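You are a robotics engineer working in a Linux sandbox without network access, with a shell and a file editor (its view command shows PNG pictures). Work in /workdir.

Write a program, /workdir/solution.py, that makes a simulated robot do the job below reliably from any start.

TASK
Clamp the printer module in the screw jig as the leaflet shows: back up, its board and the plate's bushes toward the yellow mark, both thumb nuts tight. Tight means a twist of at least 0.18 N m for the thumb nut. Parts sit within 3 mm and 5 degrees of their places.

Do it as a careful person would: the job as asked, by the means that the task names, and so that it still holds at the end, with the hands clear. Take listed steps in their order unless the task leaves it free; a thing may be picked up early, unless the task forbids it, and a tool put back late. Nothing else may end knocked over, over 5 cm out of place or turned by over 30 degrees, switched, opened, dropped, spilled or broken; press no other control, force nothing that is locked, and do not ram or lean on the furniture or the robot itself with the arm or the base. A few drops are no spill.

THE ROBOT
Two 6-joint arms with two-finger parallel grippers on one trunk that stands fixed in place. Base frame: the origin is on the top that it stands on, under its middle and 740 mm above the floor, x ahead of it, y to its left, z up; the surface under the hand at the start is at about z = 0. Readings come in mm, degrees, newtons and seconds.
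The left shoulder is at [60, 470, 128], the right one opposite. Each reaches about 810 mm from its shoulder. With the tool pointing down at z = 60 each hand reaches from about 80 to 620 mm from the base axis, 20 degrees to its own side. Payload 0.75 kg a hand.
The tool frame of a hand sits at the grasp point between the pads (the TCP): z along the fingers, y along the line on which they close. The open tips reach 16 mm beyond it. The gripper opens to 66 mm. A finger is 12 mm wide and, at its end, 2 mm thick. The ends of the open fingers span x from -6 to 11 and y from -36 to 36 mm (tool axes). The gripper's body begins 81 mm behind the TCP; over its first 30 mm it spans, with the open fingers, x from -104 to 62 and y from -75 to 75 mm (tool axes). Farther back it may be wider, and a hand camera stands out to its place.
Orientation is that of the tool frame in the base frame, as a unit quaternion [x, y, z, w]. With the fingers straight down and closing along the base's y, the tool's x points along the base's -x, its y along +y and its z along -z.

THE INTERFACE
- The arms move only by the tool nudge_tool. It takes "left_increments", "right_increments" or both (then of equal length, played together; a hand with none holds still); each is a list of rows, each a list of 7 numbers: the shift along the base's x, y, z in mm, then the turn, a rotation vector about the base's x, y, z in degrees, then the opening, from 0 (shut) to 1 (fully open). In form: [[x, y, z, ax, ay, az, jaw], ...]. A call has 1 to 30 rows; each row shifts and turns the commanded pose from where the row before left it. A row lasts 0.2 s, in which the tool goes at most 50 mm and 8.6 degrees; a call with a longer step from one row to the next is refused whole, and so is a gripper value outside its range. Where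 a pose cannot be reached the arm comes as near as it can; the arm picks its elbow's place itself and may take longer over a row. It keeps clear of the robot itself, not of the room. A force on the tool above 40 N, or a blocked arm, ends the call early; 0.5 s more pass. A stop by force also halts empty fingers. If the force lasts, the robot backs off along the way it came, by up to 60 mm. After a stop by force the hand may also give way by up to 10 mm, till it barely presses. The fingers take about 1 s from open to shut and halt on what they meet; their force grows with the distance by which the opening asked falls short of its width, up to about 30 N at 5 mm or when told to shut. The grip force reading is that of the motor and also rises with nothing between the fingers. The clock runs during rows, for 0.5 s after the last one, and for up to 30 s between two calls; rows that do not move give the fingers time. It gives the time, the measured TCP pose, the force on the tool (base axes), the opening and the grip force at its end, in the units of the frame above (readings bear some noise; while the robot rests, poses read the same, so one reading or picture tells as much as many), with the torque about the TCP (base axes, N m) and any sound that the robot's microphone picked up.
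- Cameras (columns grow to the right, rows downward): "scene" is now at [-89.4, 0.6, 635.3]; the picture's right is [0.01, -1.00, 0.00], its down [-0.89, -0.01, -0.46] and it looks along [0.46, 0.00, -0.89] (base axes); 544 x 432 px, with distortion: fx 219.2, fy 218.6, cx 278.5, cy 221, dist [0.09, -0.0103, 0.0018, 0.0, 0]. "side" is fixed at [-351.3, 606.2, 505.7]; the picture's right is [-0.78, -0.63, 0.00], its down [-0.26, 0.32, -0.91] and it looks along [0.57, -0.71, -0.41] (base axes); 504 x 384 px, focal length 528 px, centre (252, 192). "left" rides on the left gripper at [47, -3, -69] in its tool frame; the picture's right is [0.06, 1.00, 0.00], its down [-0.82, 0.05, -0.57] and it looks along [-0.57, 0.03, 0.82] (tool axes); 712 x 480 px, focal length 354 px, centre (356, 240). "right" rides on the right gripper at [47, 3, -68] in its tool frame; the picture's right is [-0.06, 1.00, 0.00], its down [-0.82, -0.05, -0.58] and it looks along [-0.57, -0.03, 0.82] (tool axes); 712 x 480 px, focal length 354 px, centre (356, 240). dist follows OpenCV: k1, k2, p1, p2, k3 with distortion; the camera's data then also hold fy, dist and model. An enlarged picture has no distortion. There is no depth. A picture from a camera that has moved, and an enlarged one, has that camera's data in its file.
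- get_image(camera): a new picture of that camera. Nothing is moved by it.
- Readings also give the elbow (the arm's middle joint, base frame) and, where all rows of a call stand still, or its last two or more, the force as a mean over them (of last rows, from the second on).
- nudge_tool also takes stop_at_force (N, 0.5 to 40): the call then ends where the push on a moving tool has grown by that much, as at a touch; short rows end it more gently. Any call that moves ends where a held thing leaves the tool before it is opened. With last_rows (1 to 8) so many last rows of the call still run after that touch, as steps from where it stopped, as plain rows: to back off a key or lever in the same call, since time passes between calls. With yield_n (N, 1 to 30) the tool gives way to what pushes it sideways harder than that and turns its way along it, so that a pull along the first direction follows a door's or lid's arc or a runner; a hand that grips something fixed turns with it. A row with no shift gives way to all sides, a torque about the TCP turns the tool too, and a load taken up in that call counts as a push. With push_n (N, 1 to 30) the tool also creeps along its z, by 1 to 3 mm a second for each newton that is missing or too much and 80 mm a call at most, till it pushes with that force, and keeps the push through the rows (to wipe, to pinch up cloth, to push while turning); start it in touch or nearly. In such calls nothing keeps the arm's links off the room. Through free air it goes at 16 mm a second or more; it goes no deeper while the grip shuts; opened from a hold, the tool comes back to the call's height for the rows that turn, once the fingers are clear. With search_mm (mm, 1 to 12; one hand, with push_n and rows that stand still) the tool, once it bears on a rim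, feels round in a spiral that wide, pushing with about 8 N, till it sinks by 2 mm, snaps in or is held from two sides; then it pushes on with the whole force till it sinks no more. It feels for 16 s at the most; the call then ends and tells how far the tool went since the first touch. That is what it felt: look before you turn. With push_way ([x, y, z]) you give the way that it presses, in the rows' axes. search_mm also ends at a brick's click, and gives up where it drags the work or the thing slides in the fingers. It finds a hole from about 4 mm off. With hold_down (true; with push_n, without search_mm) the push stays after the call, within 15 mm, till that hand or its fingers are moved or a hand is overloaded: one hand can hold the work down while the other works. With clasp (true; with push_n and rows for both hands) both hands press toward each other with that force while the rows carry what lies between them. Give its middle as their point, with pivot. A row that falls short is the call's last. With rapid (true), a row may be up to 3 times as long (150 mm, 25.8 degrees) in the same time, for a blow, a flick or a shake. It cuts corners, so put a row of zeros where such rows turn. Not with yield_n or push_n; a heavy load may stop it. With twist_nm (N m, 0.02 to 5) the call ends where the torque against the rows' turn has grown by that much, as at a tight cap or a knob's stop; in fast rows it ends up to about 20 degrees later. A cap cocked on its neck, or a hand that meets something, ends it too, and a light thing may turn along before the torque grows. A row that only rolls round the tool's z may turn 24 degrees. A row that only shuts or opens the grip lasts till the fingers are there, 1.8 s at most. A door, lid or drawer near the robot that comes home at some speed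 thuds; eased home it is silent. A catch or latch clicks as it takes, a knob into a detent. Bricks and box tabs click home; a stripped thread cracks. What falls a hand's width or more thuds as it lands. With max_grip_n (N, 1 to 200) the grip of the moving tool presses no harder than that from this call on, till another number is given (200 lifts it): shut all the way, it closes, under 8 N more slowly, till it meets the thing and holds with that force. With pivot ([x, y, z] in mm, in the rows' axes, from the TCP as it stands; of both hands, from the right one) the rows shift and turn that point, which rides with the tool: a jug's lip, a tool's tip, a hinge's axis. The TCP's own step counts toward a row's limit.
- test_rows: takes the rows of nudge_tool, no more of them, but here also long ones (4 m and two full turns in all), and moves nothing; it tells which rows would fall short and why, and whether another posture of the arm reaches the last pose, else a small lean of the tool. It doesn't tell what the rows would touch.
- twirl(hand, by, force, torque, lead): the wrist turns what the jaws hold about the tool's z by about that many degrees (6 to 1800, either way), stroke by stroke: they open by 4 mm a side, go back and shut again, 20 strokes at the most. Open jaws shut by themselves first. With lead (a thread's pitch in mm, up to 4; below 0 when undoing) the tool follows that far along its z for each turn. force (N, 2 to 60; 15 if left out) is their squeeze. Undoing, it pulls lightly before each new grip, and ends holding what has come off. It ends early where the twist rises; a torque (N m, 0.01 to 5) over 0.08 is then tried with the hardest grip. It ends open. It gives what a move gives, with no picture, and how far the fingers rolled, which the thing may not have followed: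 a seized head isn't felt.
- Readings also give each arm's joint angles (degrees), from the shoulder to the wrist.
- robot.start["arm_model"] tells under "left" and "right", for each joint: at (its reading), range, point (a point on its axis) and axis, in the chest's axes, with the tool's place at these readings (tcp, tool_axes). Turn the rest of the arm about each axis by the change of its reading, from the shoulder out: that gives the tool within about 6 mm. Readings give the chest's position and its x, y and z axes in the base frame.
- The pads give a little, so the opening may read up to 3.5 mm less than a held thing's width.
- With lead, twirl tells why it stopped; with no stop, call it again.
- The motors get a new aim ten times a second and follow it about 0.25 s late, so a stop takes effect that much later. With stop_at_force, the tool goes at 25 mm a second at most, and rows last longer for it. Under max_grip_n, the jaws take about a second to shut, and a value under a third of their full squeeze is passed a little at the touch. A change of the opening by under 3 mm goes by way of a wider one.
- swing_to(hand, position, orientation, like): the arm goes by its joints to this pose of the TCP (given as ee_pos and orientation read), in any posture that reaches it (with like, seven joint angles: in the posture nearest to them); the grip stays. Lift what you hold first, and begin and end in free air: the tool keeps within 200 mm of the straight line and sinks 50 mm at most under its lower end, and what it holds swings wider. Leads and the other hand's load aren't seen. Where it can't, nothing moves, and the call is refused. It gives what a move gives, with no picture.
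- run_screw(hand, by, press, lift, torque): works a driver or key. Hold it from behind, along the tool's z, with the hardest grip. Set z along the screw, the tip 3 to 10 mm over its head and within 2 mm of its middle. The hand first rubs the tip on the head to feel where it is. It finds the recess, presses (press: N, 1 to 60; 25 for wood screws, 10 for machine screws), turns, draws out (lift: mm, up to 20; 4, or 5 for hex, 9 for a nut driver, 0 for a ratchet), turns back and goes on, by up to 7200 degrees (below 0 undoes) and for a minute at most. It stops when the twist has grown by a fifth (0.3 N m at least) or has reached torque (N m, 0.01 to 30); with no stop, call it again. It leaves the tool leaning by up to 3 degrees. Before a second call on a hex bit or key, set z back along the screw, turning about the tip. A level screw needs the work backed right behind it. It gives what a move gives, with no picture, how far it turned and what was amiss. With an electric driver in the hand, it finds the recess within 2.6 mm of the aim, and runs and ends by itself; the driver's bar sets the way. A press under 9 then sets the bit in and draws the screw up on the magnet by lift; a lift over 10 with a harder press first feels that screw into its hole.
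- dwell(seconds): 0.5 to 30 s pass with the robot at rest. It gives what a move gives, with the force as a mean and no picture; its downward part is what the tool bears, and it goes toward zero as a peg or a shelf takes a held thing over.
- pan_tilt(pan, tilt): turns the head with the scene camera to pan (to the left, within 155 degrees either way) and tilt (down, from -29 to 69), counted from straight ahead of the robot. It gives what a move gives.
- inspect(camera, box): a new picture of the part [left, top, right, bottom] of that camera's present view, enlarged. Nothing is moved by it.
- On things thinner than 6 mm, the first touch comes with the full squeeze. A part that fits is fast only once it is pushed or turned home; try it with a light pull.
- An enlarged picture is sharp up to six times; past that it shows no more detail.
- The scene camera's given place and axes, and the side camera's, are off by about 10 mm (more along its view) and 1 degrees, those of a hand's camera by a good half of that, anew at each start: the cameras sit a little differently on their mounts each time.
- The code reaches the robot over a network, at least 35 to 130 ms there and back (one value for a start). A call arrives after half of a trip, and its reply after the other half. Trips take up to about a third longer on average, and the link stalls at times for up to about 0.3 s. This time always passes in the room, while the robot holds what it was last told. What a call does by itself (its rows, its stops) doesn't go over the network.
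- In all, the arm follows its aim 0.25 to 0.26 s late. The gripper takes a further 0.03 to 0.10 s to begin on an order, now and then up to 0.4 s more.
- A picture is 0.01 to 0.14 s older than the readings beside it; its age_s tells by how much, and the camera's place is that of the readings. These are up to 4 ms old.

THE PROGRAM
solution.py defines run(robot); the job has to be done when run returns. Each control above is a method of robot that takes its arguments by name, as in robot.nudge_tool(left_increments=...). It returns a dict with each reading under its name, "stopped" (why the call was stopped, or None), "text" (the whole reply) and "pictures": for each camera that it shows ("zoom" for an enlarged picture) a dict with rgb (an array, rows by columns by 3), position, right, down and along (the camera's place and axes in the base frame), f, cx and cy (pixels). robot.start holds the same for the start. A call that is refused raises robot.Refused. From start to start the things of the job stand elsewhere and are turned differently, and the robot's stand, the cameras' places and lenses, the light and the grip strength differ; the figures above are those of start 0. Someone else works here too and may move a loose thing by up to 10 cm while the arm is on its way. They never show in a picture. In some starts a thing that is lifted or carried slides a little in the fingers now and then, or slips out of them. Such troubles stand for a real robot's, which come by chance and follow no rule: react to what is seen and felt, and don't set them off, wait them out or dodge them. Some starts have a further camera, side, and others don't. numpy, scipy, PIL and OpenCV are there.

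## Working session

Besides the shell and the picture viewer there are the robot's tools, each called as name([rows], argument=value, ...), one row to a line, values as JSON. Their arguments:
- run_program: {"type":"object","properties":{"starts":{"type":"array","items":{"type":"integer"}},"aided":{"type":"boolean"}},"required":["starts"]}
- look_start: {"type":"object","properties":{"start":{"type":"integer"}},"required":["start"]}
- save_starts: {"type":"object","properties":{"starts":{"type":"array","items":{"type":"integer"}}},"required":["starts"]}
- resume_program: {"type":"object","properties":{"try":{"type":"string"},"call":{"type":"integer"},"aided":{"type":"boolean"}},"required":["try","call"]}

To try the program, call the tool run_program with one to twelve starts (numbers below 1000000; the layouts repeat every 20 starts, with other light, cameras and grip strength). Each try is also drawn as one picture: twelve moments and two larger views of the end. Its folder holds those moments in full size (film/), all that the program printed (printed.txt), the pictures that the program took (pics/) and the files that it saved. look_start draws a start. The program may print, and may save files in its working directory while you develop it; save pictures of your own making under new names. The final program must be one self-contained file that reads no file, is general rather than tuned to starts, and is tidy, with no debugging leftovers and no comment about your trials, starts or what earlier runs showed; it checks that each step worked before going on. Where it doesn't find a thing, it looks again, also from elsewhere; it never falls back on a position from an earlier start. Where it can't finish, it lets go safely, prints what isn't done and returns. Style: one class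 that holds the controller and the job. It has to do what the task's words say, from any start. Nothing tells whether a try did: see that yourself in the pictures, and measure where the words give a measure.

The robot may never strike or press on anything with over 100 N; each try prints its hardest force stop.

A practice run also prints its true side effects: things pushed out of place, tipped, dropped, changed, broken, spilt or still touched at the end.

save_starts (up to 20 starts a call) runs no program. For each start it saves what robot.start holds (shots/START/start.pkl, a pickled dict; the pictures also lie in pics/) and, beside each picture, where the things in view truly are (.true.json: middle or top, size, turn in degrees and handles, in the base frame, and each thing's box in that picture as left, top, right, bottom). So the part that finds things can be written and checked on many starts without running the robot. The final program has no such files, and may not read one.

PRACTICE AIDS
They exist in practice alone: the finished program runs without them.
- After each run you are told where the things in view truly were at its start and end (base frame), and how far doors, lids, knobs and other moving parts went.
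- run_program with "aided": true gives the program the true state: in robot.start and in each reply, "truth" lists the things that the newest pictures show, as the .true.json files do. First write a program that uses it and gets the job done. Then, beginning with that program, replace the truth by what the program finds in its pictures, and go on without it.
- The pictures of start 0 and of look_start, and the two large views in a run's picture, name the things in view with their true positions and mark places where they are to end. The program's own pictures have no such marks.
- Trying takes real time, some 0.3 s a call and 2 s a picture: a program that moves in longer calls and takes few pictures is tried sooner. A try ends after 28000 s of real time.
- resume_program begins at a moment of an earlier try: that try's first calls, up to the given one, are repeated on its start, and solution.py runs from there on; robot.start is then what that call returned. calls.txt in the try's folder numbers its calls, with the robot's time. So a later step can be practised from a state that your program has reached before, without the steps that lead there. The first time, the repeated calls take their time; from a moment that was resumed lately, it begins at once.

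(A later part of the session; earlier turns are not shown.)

View /workdir/runs/013_start5/film.png

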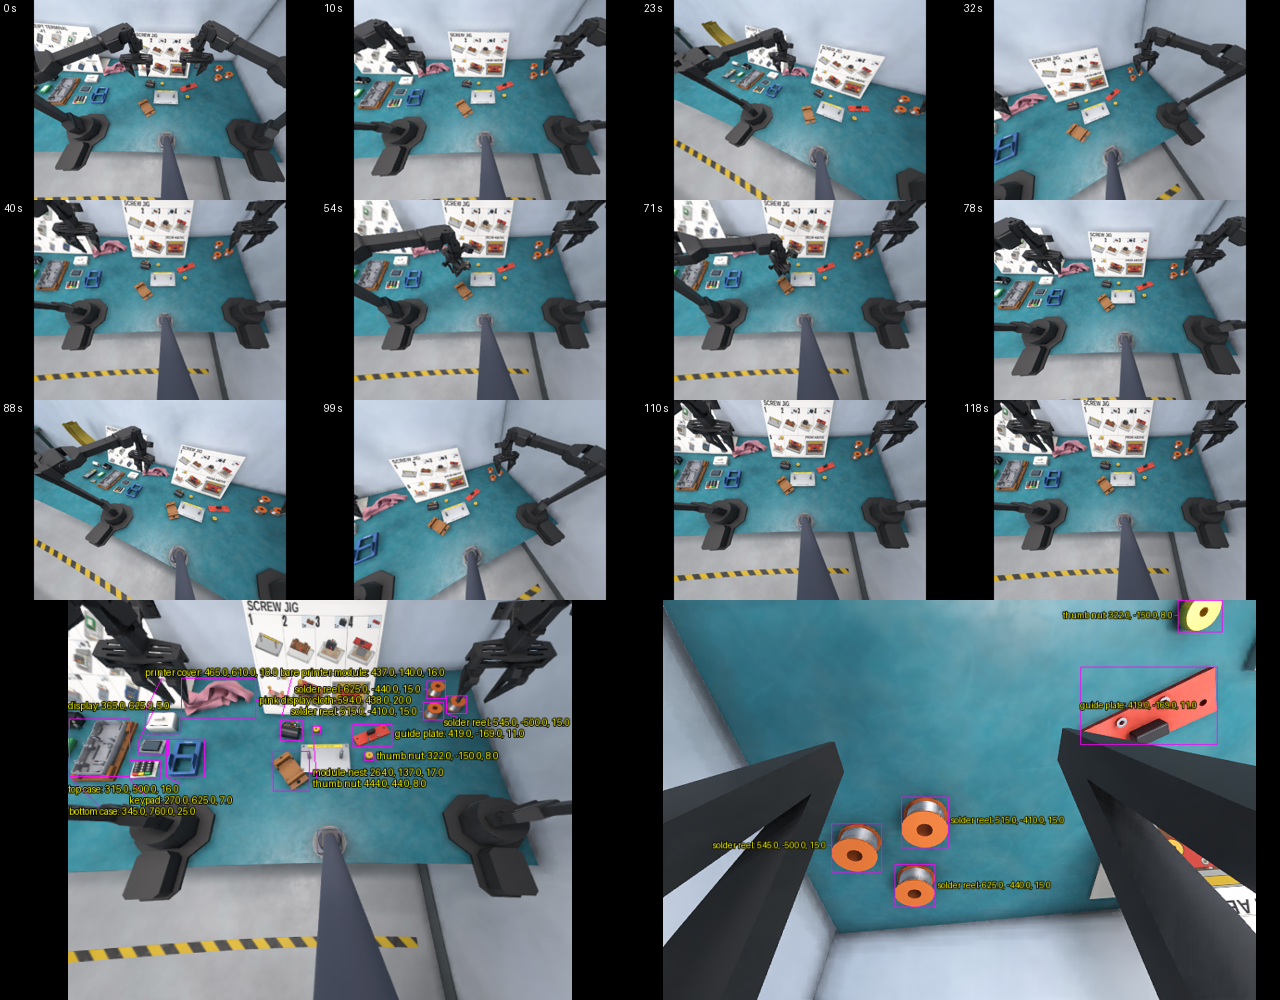

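View /workdir/runs/013_start1/film.png

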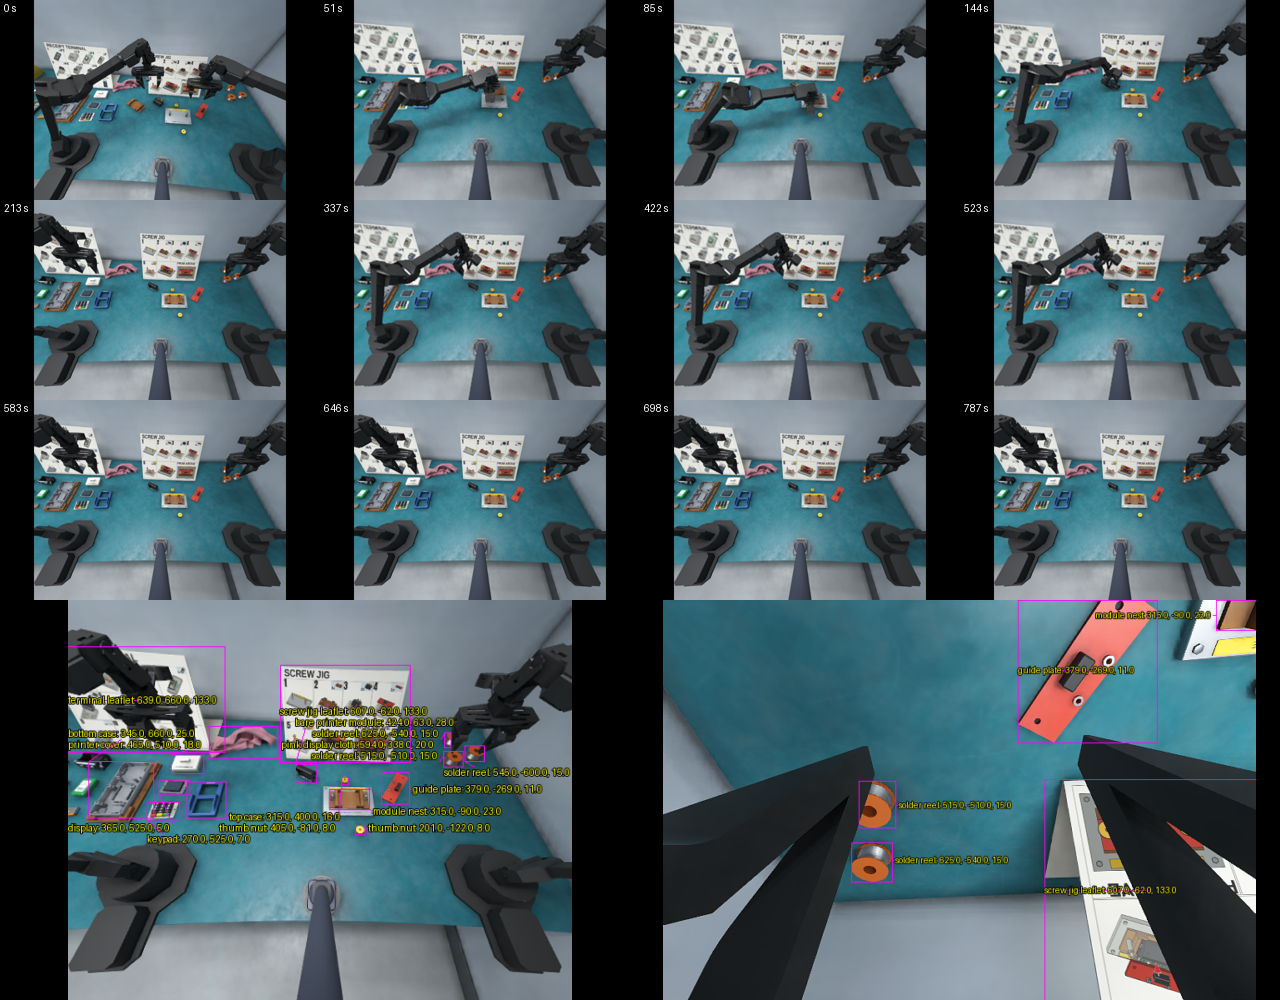

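```bash
cd /workdir && ls && wc -l src/* && cat build.sh && cat src/a_vis.py
```

```text
build.sh
final.py
pics
runs
shots
solution.py
src
start0
w
   309 src/a_vis.py
     2 src/aim.py
   140 src/b_things.py
   752 src/c_job.py
     8 src/state.py
    18 src/x1.py
    51 src/x2.py
   113 src/z_dev.py
  1393 total
#!/bin/sh
cd /workdir
cat src/a_vis.py src/b_things.py src/c_job.py > final.py
if [ "$1" = final ]; then cp final.py solution.py; else cat final.py src/z_dev.py $1 > solution.py; fi
python3 -c "import solution"
"""Clamps the printer module in the screw jig: nest, module, guide plate, two thumb nuts."""
from types import SimpleNamespace

import cv2
import numpy as np
from scipy.spatial import ConvexHull
from scipy.spatial.transform import Rotation


# ---------------------------------------------------------------- poses (4 x 4, mm and radians)

def pose(shift=(0, 0, 0), turn=(0, 0, 0)):
    """A pose from a shift and a rotation vector."""
    t = np.eye(4)
    t[:3, :3] = cv2.Rodrigues(np.array(turn, float))[0]
    t[:3, 3] = shift
    return t


def level(x, y, z, yaw=0.0):
    """An upright pose, turned by yaw degrees."""
    return pose((x, y, z), (0, 0, np.radians(yaw)))


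def inv(t):
    out = np.eye(4)
    out[:3, :3] = t[:3, :3].T
    out[:3, 3] = -t[:3, :3].T @ t[:3, 3]
    return out


def twist(t):
    """The shift and the rotation vector of a pose."""
    return np.r_[t[:3, 3], Rotation.from_matrix(t[:3, :3]).as_rotvec()]


def apply(t, points):
    return np.asarray(points, float) @ t[:3, :3].T + t[:3, 3]


def adjoint(t):
    """Carries a small motion from the frame t into the frame that t is given in."""
    out = np.zeros((6, 6))
    out[:3, :3] = out[3:, 3:] = t[:3, :3]
    out[:3, 3:] = np.cross(t[:3, 3], t[:3, :3].T).T
    return out


def spread(mm, degrees):
    """A covariance of a pose from standard deviations, one or three each."""
    return np.diag(np.r_[np.broadcast_to(mm, 3), np.radians(np.broadcast_to(degrees, 3))] ** 2)


# ---------------------------------------------------------------- shapes, made of convex bodies

COLOURS = {"mat": (55, 130, 140), "steel": (185, 190, 195), "brown": (165, 112, 68), "red": (200, 65, 58),
           "yellow": (215, 185, 45), "black": (42, 44, 48), "white": (230, 232, 232), "bore": (105, 80, 15),
           "grey": (105, 110, 114), "mixed": (0, 0, 0)}
MAT, MIXED = 0, len(COLOURS) - 1


def tint(rgb):
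    """Colour as warmth, greenness and lightness, which change little with the light."""
    rgb = np.asarray(rgb, np.float32)
    r, g, b = rgb[..., 0], rgb[..., 1], rgb[..., 2]
    total = r + g + b + 45
    return np.stack([(r - b) / total, (g - (r + b) / 2) / total, 0.22 * np.log(total)], -1)


TINTS = tint(list(COLOURS.values()))


def box(colour, xs, ys, zs, bevel=0.0, holes=()):
    """A block, with a bevel round its top and upright holes (x, y, radius)."""
    rings = [(0, zs[0]), (0, zs[1] - bevel), (bevel, zs[1])]
    return colour, [(x, y, z) for b, z in rings for x in (min(xs) + b, max(xs) - b)
                    for y in (min(ys) + b, max(ys) - b)], holes


def disc(colour, x, y, radius, zs, bevel=0.0, holes=(), sides=24):
    angles = np.arange(sides) * 2 * np.pi / sides
    rings = [(radius, zs[0]), (radius, zs[1] - bevel), (radius - bevel, zs[1])]
    k = 2 / (1 + np.cos(np.pi / sides))
    return colour, [(x + k * r * np.cos(a), y + k * r * np.sin(a), z) for r, z in rings for a in angles], holes


def shape(*bodies):
    """The planes, edges and holes of convex bodies, each given as colour, corners and holes."""
    planes, first, edges, rims, holes = [], [], [], [], []
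    for n, (_, corners, bores) in enumerate(bodies):
        hull = ConvexHull(np.unique(np.round(corners, 6), axis=0))
        faces = hull.equations
        first.append(len(planes))
        planes += list(faces[np.unique(faces.round(3), axis=0, return_index=True)[1]])
        for i, (triangle, beside) in enumerate(zip(hull.simplices, hull.neighbors)):
            for k, j in enumerate(beside):
                if i < j and faces[i, :3] @ faces[j, :3] < 0.99999:
                    edges.append(np.r_[hull.points[np.delete(triangle, k)].ravel(), faces[i, :3], faces[j, :3], n])
        for x, y, radius in bores:
            holes.append((n, x, y, radius))
            for z in (hull.min_bound[2], hull.max_bound[2]):
                for a in np.arange(32) * np.pi / 16:
                    c, s = np.cos(a), np.sin(a)
                    rims.append((x + radius * c, y + radius * s, z, -s, c, 0, n, radius * np.pi / 16))
    return SimpleNamespace(planes=np.array(planes), first=np.array(first), edges=np.array(edges),
                           rims=np.reshape(rims, (-1, 8)), holes=holes,
                           colours=np.array([list(COLOURS).index(b[0]) for b in bodies]),
                           corners=np.vstack([b[1] for b in bodies]))


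def cast(model, at, rays):
    """Depth and colour of what rays from the camera meet first on a shape that is at this pose."""
    eye, rays = inv(at)[:3, 3], (rays @ at[:3, :3]).astype(np.float32)
    slope = rays @ model.planes[:, :3].T.astype(np.float32)
    slope[np.abs(slope) < 1e-9] = 1e-9
    reach = -(model.planes[:, :3] @ eye + model.planes[:, 3]).astype(np.float32) / slope
    enter = np.maximum.reduceat(np.where(slope < 0, reach, -1e6), model.first, 1)
    leave = np.minimum.reduceat(np.where(slope > 0, reach, 1e6), model.first, 1)
    hit = (enter < leave) & (enter > 0)
    for n, x, y, radius in model.holes:
        within = [np.hypot(*(eye[:2] - (x, y) + rays[:, :2] * t[:, n, None]).T) < radius for t in (enter, leave)]
        hit[:, n] &= ~(within[0] & within[1])
    depth = np.where(hit, enter, np.inf)
    return depth.min(1), model.colours[depth.argmin(1)]


# ---------------------------------------------------------------- pictures

def prepare(picture):
    """A picture without distortion, with its tints and the camera's pose as given."""
    rgb, f, centre = np.asarray(picture["rgb"]), picture["f"], np.array([picture["cx"], picture["cy"]], float)
    if picture.get("dist") is not None:
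        lens = np.array([[f, 0, centre[0] - 0.5], [0, picture.get("fy", f), centre[1] - 0.5], [0, 0, 1]])
        ideal = lens.copy()
        ideal[1, 1] = f
        rgb = cv2.undistort(rgb, lens, np.array(picture["dist"], float), None, ideal)
    given = np.eye(4)
    given[:3, :3] = Rotation.from_matrix(np.c_[picture["right"], picture["down"], picture["along"]]).as_matrix()
    given[:3, 3] = picture["position"]
    smooth = cv2.GaussianBlur(rgb.astype(np.float32), (0, 0), 0.6)
    return SimpleNamespace(rgb=smooth, tints=tint(smooth), f=f, centre=centre - 0.5, given=given,
                           size=np.array(rgb.shape[1::-1]))


def project(view, points):
    return view.centre + view.f * points[..., :2] / np.maximum(points[..., 2:], 1.0)


def rays_of(view, pixels):
    return np.c_[(pixels - view.centre) / view.f, np.ones(len(pixels))]


def sample(image, pixels):
    pixels = pixels.astype(np.float32)
    return cv2.remap(image, pixels[..., 0], pixels[..., 1], cv2.INTER_LINEAR, borderMode=cv2.BORDER_REPLICATE)


def outline(view, model, at, others=(), step=4.0):
    """Points of a shape, in its own frame, where the view must show a border between two colours."""
    eye = inv(at)[:3, 3]
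    e = model.edges
    e = e[np.sum((e[:, :3] - eye) * e[:, 6:9], 1) * np.sum((e[:, :3] - eye) * e[:, 9:12], 1) < 0]
    run = e[:, 3:6] - e[:, :3]
    length = np.linalg.norm(run, axis=1)
    pitch = step * max(apply(at, model.corners)[:, 2].mean(), 40) / view.f
    marks = np.arange(pitch / 2, length.sum(), pitch)
    k = np.searchsorted(np.cumsum(length), marks)
    rims = model.rims[::max(1, int(pitch / model.rims[0, 7]))] if len(model.rims) else model.rims
    points = np.r_[e[k, 3:6] - run[k] * ((np.cumsum(length)[k] - marks) / length[k])[:, None], rims[:, :3]]
    along = np.r_[run[k] / length[k, None], rims[:, 3:6]]
    own = model.colours[np.r_[e[k, 12], rims[:, 6]].astype(int)]

    seen = apply(at, points)
    pixels = project(view, seen)
    keep = (seen[:, 2] > 15) & np.all((pixels > 4) & (pixels < view.size - 5), 1) & (own != MIXED)
    points, along, own, seen, pixels = points[keep], along[keep], own[keep], seen[keep], pixels[keep]
    normals = (project(view, apply(at, points + 0.05 * along)) - pixels)[:, ::-1] * (1, -1)
    normals /= np.linalg.norm(normals, axis=1)[:, None] + 1e-12

    rays = rays_of(view, (pixels[:, None] + normals[:, None] * np.c_[[-2.5, -0.4, 0.4, 2.5]]).reshape(-1, 2))
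    depth, colour = cast(model, at, rays)
    mine = np.isfinite(depth)
    for other, there in others:
        d, c = cast(other, there, rays)
        mine &= d >= depth
        colour, depth = np.where(d < depth, c, colour), np.minimum(d, depth)
    colour = np.where(np.isfinite(depth), colour, MAT).reshape(-1, 4)
    depth, mine = depth.reshape(-1, 4), mine.reshape(-1, 4)
    flip = colour[:, 1] != own
    for table in (colour, depth, mine):
        table[flip] = table[flip, ::-1]
    normals[flip] *= -1
    keep = ((colour[:, 0] == own) & (colour[:, 1] == own) & mine[:, 1] & (colour[:, 2] == colour[:, 3])
            & (colour[:, 2] != own) & (colour[:, 2] != MIXED) & (depth[:, 2] > seen[:, 2] - 2)
            & (depth[:, 1] > seen[:, 2] - 8))
    change = TINTS[colour[keep, 2]] - TINTS[own[keep]]
    return SimpleNamespace(points=points[keep], normals=normals[keep], inside=own[keep], outside=colour[keep, 2],
                           change=change / np.sum(change ** 2, 1)[:, None])


def borders(view, line, at, reach):
    """Where the picture shows each point's border, within reach pixels, and whether it shows one."""
    pixels = project(view, apply(at, line.points))
    half = int(2 * reach) + 8
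    offsets = np.arange(-half, half + 1) / 2
    spots = pixels[:, None] + line.normals[:, None] * offsets[:, None]
    sideways = line.normals[:, None, ::-1] * (1, -1)
    rgb = sum(sample(view.rgb, spots + k * sideways) for k in (-1, 0, 1)) / 3
    profile = np.sum(tint(rgb) * line.change[:, None], 2)
    rise = profile[:, 8:] - profile[:, :-8]
    sharp = np.linalg.norm(rgb[:, 2:] - rgb[:, :-2], axis=2)
    before, peak, after = sharp[:, 2:-4], sharp[:, 3:-3], sharp[:, 4:-2]
    offsets = offsets[4:-4]
    score = np.clip(rise, 0, 0.7) * np.sqrt(peak) * np.exp(-0.5 * (offsets / reach) ** 2)
    score *= (peak >= before) & (peak > after) & (rise > 0.15) & (peak > 4)
    rows, best = np.arange(len(pixels)), score.argmax(1)
    a, b, c = before[rows, best], peak[rows, best], after[rows, best]
    shift = offsets[best] + 0.25 * (a - c) / np.minimum(a - 2 * b + c, -1e-6)
    found = score[rows, best] > 0
    return pixels + line.normals * np.where(found, shift, 0)[:, None], found


def fit(view, model, guess, doubt, others=(), reach=12, start=None):
    """The pose of a shape in the camera's frame that fits the picture's borders, with its information.

    doubt is the covariance of guess in the shape's frame; others are shapes and poses that may hide it."""
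    at, prior = guess if start is None else start, np.linalg.inv(doubt)
    result = SimpleNamespace(at=at, support=0.0, count=0)
    for span in [r for r in (24, 12, 6) if r <= reach] + [4, 2.5]:
        line = outline(view, model, at, others, step=6.0 if span > 4 else 4.0)
        if len(line.points) < 8:
            return result
        target, found = borders(view, line, at, span)
        for scale in (span / 2, span / 3, span / 5, span / 6):
            seen = apply(at, line.points)
            miss = np.sum((target - project(view, seen)) * line.normals, 1)
            pull = np.c_[line.normals, -np.sum(line.normals * seen[:, :2], 1) / seen[:, 2]]
            pull = pull * (view.f / seen[:, 2:]) @ at[:3, :3]
            slope = np.c_[pull, np.cross(line.points, pull)]
            weight = found / (1 + (miss / scale) ** 2) ** 2 / (3 * scale) ** 2
            info = slope.T * weight @ slope
            step = np.linalg.solve(info + prior, slope.T @ (weight * miss) - prior @ twist(inv(guess) @ at))
            at = at @ pose(step[:3], step[3:])
    good = found & (np.abs(miss) < 1.5)
    share, worth = np.minimum(1, 30 / np.bincount(line.inside)[line.inside]), min(1, 80 / len(good))
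    return SimpleNamespace(at=at, info=worth * info, pull=worth * (info + prior) @ twist(inv(guess) @ at),
                           support=np.average(good, weights=share), count=int(good.sum()), line=line, miss=miss, found=found)


def rough(view, model, guess, doubt, others=()):
    """The pose, among many drawn from the doubt about guess, that brings the outline nearest to its borders."""
    chance, best, cloud = np.random.default_rng(0), np.zeros(6), 2 * doubt
    for _ in range(4):
        line = outline(view, model, guess @ pose(best[:3], best[3:]), others, step=9.0)
        if len(line.points) < 8:
            break
        draws = np.r_[[best], chance.multivariate_normal(best, cloud, 700)]
        moved = line.points @ Rotation.from_rotvec(draws[:, 3:]).as_matrix().transpose(0, 2, 1) + draws[:, None, :3]
        pixels = project(view, apply(guess, moved))
        scatter = np.median(np.linalg.norm(pixels - pixels[0], axis=2))
        if scatter < 3:
            break
        gap = np.clip(scatter / 4, 2, 14)
        blurred = cv2.GaussianBlur(view.tints, (0, 0), gap / 2)
        rise = sample(blurred, pixels + gap * line.normals) - sample(blurred, pixels - gap * line.normals)
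        order = np.argsort(-np.clip(np.sum(rise * line.change, 2), -0.3, 0.8).mean(1))
        best, cloud = draws[order[0]], np.cov(draws[order[:25]].T) + 0.03 * cloud
    return guess @ pose(best[:3], best[3:])


GRID = 3.0
TABLE = np.stack(np.meshgrid(np.arange(-60, 660, GRID), np.arange(-600, 600, GRID), indexing="ij"), -1)


def colour_masks(view, camera):
    """For each colour, the points of the table's grid where the view shows it."""
    seen = apply(inv(camera), np.dstack([TABLE, np.full(TABLE.shape[:2], 10.0)]))
    pixels = project(view, seen)
    shown = (seen[..., 2] > 20) & np.all((pixels > 0) & (pixels < view.size - 1), 2)
    hue, strength, light = cv2.split(cv2.cvtColor(sample(view.rgb, pixels), cv2.COLOR_RGB2HSV))
    mat = shown & (hue > 150) & (hue < 215) & (strength > 0.12)
    usual = np.median(light[mat]) if mat.any() else 128
    masks = {"mat": mat & ((strength > 0.4) | (light > 0.9 * usual)),
             "pale": (strength < 0.25) & (light > 0.9 * usual),
             "dark": (strength < 0.45) & (light < 0.9 * usual),
             "red": ((hue > 340) | (hue < 14)) & (strength > 0.3),
             "brown": (hue > 14) & (hue < 42) & (strength > 0.2),
             "yellow": (hue > 42) & (hue < 90) & (strength > 0.2) & (light > 0.6 * usual)}
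    return {colour: (mask & shown).astype(np.float32) for colour, mask in masks.items()}


def patches(masks, colour, size, front=False):
    """Middles and turns of patches of this colour and size with mat round them, or in front, the likeliest first."""
    apart = (masks["mat"] + 1 - masks[colour]) / 2
    half = int(np.hypot(*size) / 2 / GRID) + 7
    offsets = GRID * np.dstack(np.mgrid[-half:half + 1, -half:half + 1])
    turns, scores = np.arange(-30, 31, 2) if front else np.arange(-90, 90, 6) if size[0] != size[1] else [0], []
    for turn in turns:
        local = offsets @ level(0, 0, 0, turn)[:2, :2]
        beyond = np.max(np.abs(local) - np.array(size) / 2, 2)
        core, ring = beyond < 0, (beyond > 7) & (beyond < 19) & ((local[..., 0] < -size[0] / 2) | (not front))
        scores.append(cv2.filter2D(masks[colour], -1, core / core.sum(), borderType=cv2.BORDER_CONSTANT)
                      * cv2.filter2D(apart, -1, ring / ring.sum(), borderType=cv2.BORDER_CONSTANT) ** 2)
    score, found = np.max(scores, 0), []
    while len(found) < 4 and score.max() > 0.25:
        cell = np.unravel_index(score.argmax(), score.shape)
        found.append((*TABLE[cell], turns[np.argmax([s[cell] for s in scores])], score.max()))
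        score[np.linalg.norm(TABLE - TABLE[cell], axis=2) < size[0]] = 0
    return found
```

```bash
cd /workdir && cat src/b_things.py
```

```text
# ---------------------------------------------------------------- the things (z up from the foot, y toward the mark)

SIDES = (-1, 1)
STUD, BED, POST_TOP, STUD_TOP = 58.0, 12.0, 49.5, 62.0

JIG = shape(
    box("steel", (-89.4, 89.4), (-59.45, 59.45), (11.3, 11.5)),
    box("yellow", (-65.1, 65.1), (44.4, 57.5), (12.7, 12.8)),
    box("mixed", (-65.1, 65.1), (57.5, 60), (11, 12.8)),
    *[("grey", [(80 * s + 4.5 * np.sin(a), 50 * r + 4.5 * np.cos(a), z) for a in np.arange(6) * np.pi / 3
                for z in (BED, 14.3)], ()) for s in SIDES for r in SIDES],
    *[disc("grey", STUD * s, 0, 6.05, (BED, 44)) for s in SIDES],
    *[disc("mixed", STUD * s, 0, radius, zs, sides=12) for s in SIDES
      for radius, zs in ((6.05, (44, POST_TOP)), (3, (POST_TOP, STUD_TOP)))])

NEST = shape(
    box("brown", (-70, 70), (-34.85, 34.85), (0, 4.5), holes=[(STUD * s, 0, 6.9) for s in SIDES]),
    *[box("brown", (37.5 * s, 49.8 * s), (-34.85, 34.85), (4.5, 20.3), 1.7) for s in SIDES],
    *[box("brown", (24 * s, 39.5 * s), (31.2 * r, 34.85 * r), (4.5, 20.3), 1.5) for s in SIDES for r in SIDES])

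DRUM = [(-4.8 + 22 * np.cos(a), 11.1 + 22 * np.sin(a)) for a in np.radians(np.arange(50, 191, 10))]
CHEEK = [(-27.4, 15), (-22.7, 25.4), (-12.9, 32.2), (9, 32), (14, 25), (14, 12), (-27.4, 12)]
MODULE = shape(
    ("black", [(x, y, z) for x in (-30.4, 30.9) for y, z in DRUM + [(10, 7)]], ()),
    *[("black", [(x, y, z) for x in xs for y, z in CHEEK], ()) for xs in ((-32.4, -30.4), (30.9, 32.9))],
    box("black", (-28, 28), (16, 29.4), (20, 24.8)),
    *[disc("yellow", 21 * s, 22.5, 2.2, (24.9, 25), sides=16) for s in SIDES],
    box("white", (8.1, 14), (19.3, 25.9), (27.2, 27.4)),
    box("white", (-13.4, -10), (20, 22.1), (25.8, 26)),
    *[box("mixed", *sizes) for sizes in (
        ((-32, 32.5), (-26, 14), (0, 8)), ((-36.5, -32.9), (-21, 14), (0, 26)), ((33.4, 36.5), (-24, 14), (0, 20)),
        ((-36, 36), (8, 16), (0, 27)), ((-35.5, 35.5), (16, 29), (0, 19)), ((-35.5, -28.5), (16, 28), (0, 26)),
        ((28.5, 35.5), (16, 28), (0, 26)), ((-9, 4), (29, 34), (15, 34)), ((11, 22), (29, 35), (15, 35)))])

PLATE = shape(
    box("red", (-70, 70), (-16, 31), (0, 6.1), holes=[(STUD * s, 0, 3.5) for s in SIDES]),
    box("black", (-15.6, 15.6), (-6.6, 6.6), (6.1, 22), 1.2),
    *[disc("steel", 21 * s, 22.55, 4.85, (6.1, 10)) for s in SIDES])

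NUT = shape(disc("yellow", 0, 0, 13.9, (5.5, 16), 0.3, sides=32), disc("bore", 0, 0, 3, (16, 16.1)),
            disc("mixed", 0, 0, 7, (0, 5.5), sides=12))

LEAFLET = shape(("white", [(x, y, z) for x, z in ((-10, 0), (115, 270), (190, 0)) for y in (-220, 220)], ()))
ROBOT = shape(("black", [(x - 0.15 * z, y, z) for x, y, z in disc("black", 0, 0, 48, (0, 600), sides=12)[1]], ()),
              *[disc("black", 60, 470 * s, 105, (0, 130), sides=12) for s in SIDES])

DOWN = pose(turn=(0, np.pi, 0))
TIP = np.array([3.4, 0, 16])


def fingers(width):
    """The fingers in the tool's frame at this opening."""
    wedge = ([(x, y, 16) for x in (-1.5, 8.4) for y in (-0.1, 1.67)]
             + [(x, y, -30) for x in (-18.2, 17.4) for y in (4.55, 22.4)])
    root = [(x, y, -24) for x in (-17, 17) for y in (3, 21)] + [(x, y, -55) for x in (-28, 30) for y in (6, 34)]
    return shape(*[(colour, [(x, s * (width / 2 + y), z) for x, y, z in corners], ())
                   for s in SIDES for colour, corners in (("black", wedge), ("mixed", root))])


def hand_points(width):
    """Points on the outside of the hand, in the tool's frame, at this opening."""
    tips = [(TIP[0] + x * (5 + 0.28 * up) - 0.08 * up, s * (width / 2 + y), 16 - up) for up in range(0, 71, 7)
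            for x in (-1, 0, 1) for y in (0.1 * up, 1.7 + 0.45 * up) for s in SIDES]
    body = [(x, y, z) for x in (-104, -60, -20, 20, 62) for y in (-75, -35, 0, 35, 75) for z in (-81, -135)
            if abs(y) < 40 or abs(x) < 30]
    return np.array(tips + body + [(60, 0, -55), (0, 0, -240)])


def gap_to(model, points):
    """About how far the nearest of these points, in a shape's frame, is from it."""
    return np.maximum.reduceat(points @ model.planes[:, :3].T + model.planes[:, 3], model.first, 1).min()


def grasps(tips, turns, leans):
    """Poses of the tool on a thing, each with its cost: tips at a point, turned, leaning about the closing line."""
    return [(level(*tip, turn) @ DOWN @ pose(turn=(0, np.radians(lean), 0)) @ pose(-TIP), abs(lean) / 10)
            for tip in tips for turn in turns for lean in leans]


# colour and size: its patch in a picture from above; turns: the ways it may lie on that patch;
# width and opening: of the fingers on it and on the way to it; entry: how far above its place it first may touch;
# grasps: for putting it in place; lifts: further ones, for only moving it.
KINDS = {
    "jig": SimpleNamespace(model=JIG, colour="pale", size=(180, 120), turns=(0, 180)),
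    "nest": SimpleNamespace(
        model=NEST, colour="brown", size=(140, 70), turns=(0,), width=11.5, opening=32, entry=POST_TOP - BED,
        grasps=grasps([(43.7 * s, 19.5 * r, 9) for s in SIDES for r in SIDES], (90, -90), (0, 12, -12)), lifts=[],
        places=[level(0, 0, BED), level(0, 0, BED, 180)]),
    "module": SimpleNamespace(
        model=MODULE, colour="dark", size=(64, 64), turns=range(0, 360, 30), width=58.5, opening=66, entry=16,
        grasps=grasps([(0, 2.3, 9)], (0, 180), (0, 10, -10, 20, -20, 28, -28)), lifts=[],
        places=[level(0, -0.5, BED + 4.5)]),
    "plate": SimpleNamespace(
        model=PLATE, colour="red", size=(140, 47), turns=(0, 180), width=30.5, opening=52, entry=STUD_TOP - POST_TOP,
        grasps=grasps([(0, 0, 10)], (90, -90), (0, 10, -10, 20, -20)), lifts=[],
        places=[level(0, 0, POST_TOP)]),
    "nut": SimpleNamespace(
        model=NUT, colour="yellow", size=(26, 26), turns=(0,), width=27, opening=48, entry=STUD_TOP - POST_TOP - 6,
        grasps=[(level(0, 0, 20, turn) @ DOWN, 0) for turn in range(0, 360, 30)],
        lifts=grasps([(0, 0, 6)], range(0, 360, 30), (15, -15, 28, -28)),
        places=[level(STUD * s, 0, POST_TOP + 6) for s in SIDES]),
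}


# ---------------------------------------------------------------- the arm's joints

JOINTS = [0, 1, 3, 4, 5, 6]


def chain(arm, angles):
    """The tool's pose at these joint angles, and how it moves in its own frame with each joint."""
    at, slope = np.eye(4), np.zeros((6, 6))
    for j, (point, axis) in enumerate(zip(arm.points, arm.axes)):
        slope[:3, j], slope[3:, j] = at[:3, :3] @ point + at[:3, 3], at[:3, :3] @ axis
        turn = pose(turn=axis * (angles[j] - arm.rest[j]))
        turn[:3, 3] = point - turn[:3, :3] @ point
        at = at @ turn
    at = at @ arm.tool
    slope[:3] = np.cross(slope[3:].T, at[:3, 3] - slope[:3].T).T
    return at, np.r_[at[:3, :3].T @ slope[:3], at[:3, :3].T @ slope[3:]]


def solve(arm, target, angles):
    """Joint angles near these that bring the tool to the target, or None if there are none."""
    for _ in range(25):
        at, slope = chain(arm, angles)
        miss = twist(inv(at) @ target)
        if np.abs(miss).max() < 1e-5:
            return (angles + np.pi) % (2 * np.pi) - np.pi
        step = np.linalg.lstsq(slope, miss, rcond=None)[0]
        angles = angles + step / max(1, np.abs(step[:5]).max() / 0.4)
        angles[2] = max(angles[2], 0.25)
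    return None


def raised(at, up, across=(0, 0)):
    """A pose after a shift along the base's axes."""
    return pose((*across, up)) @ at
```

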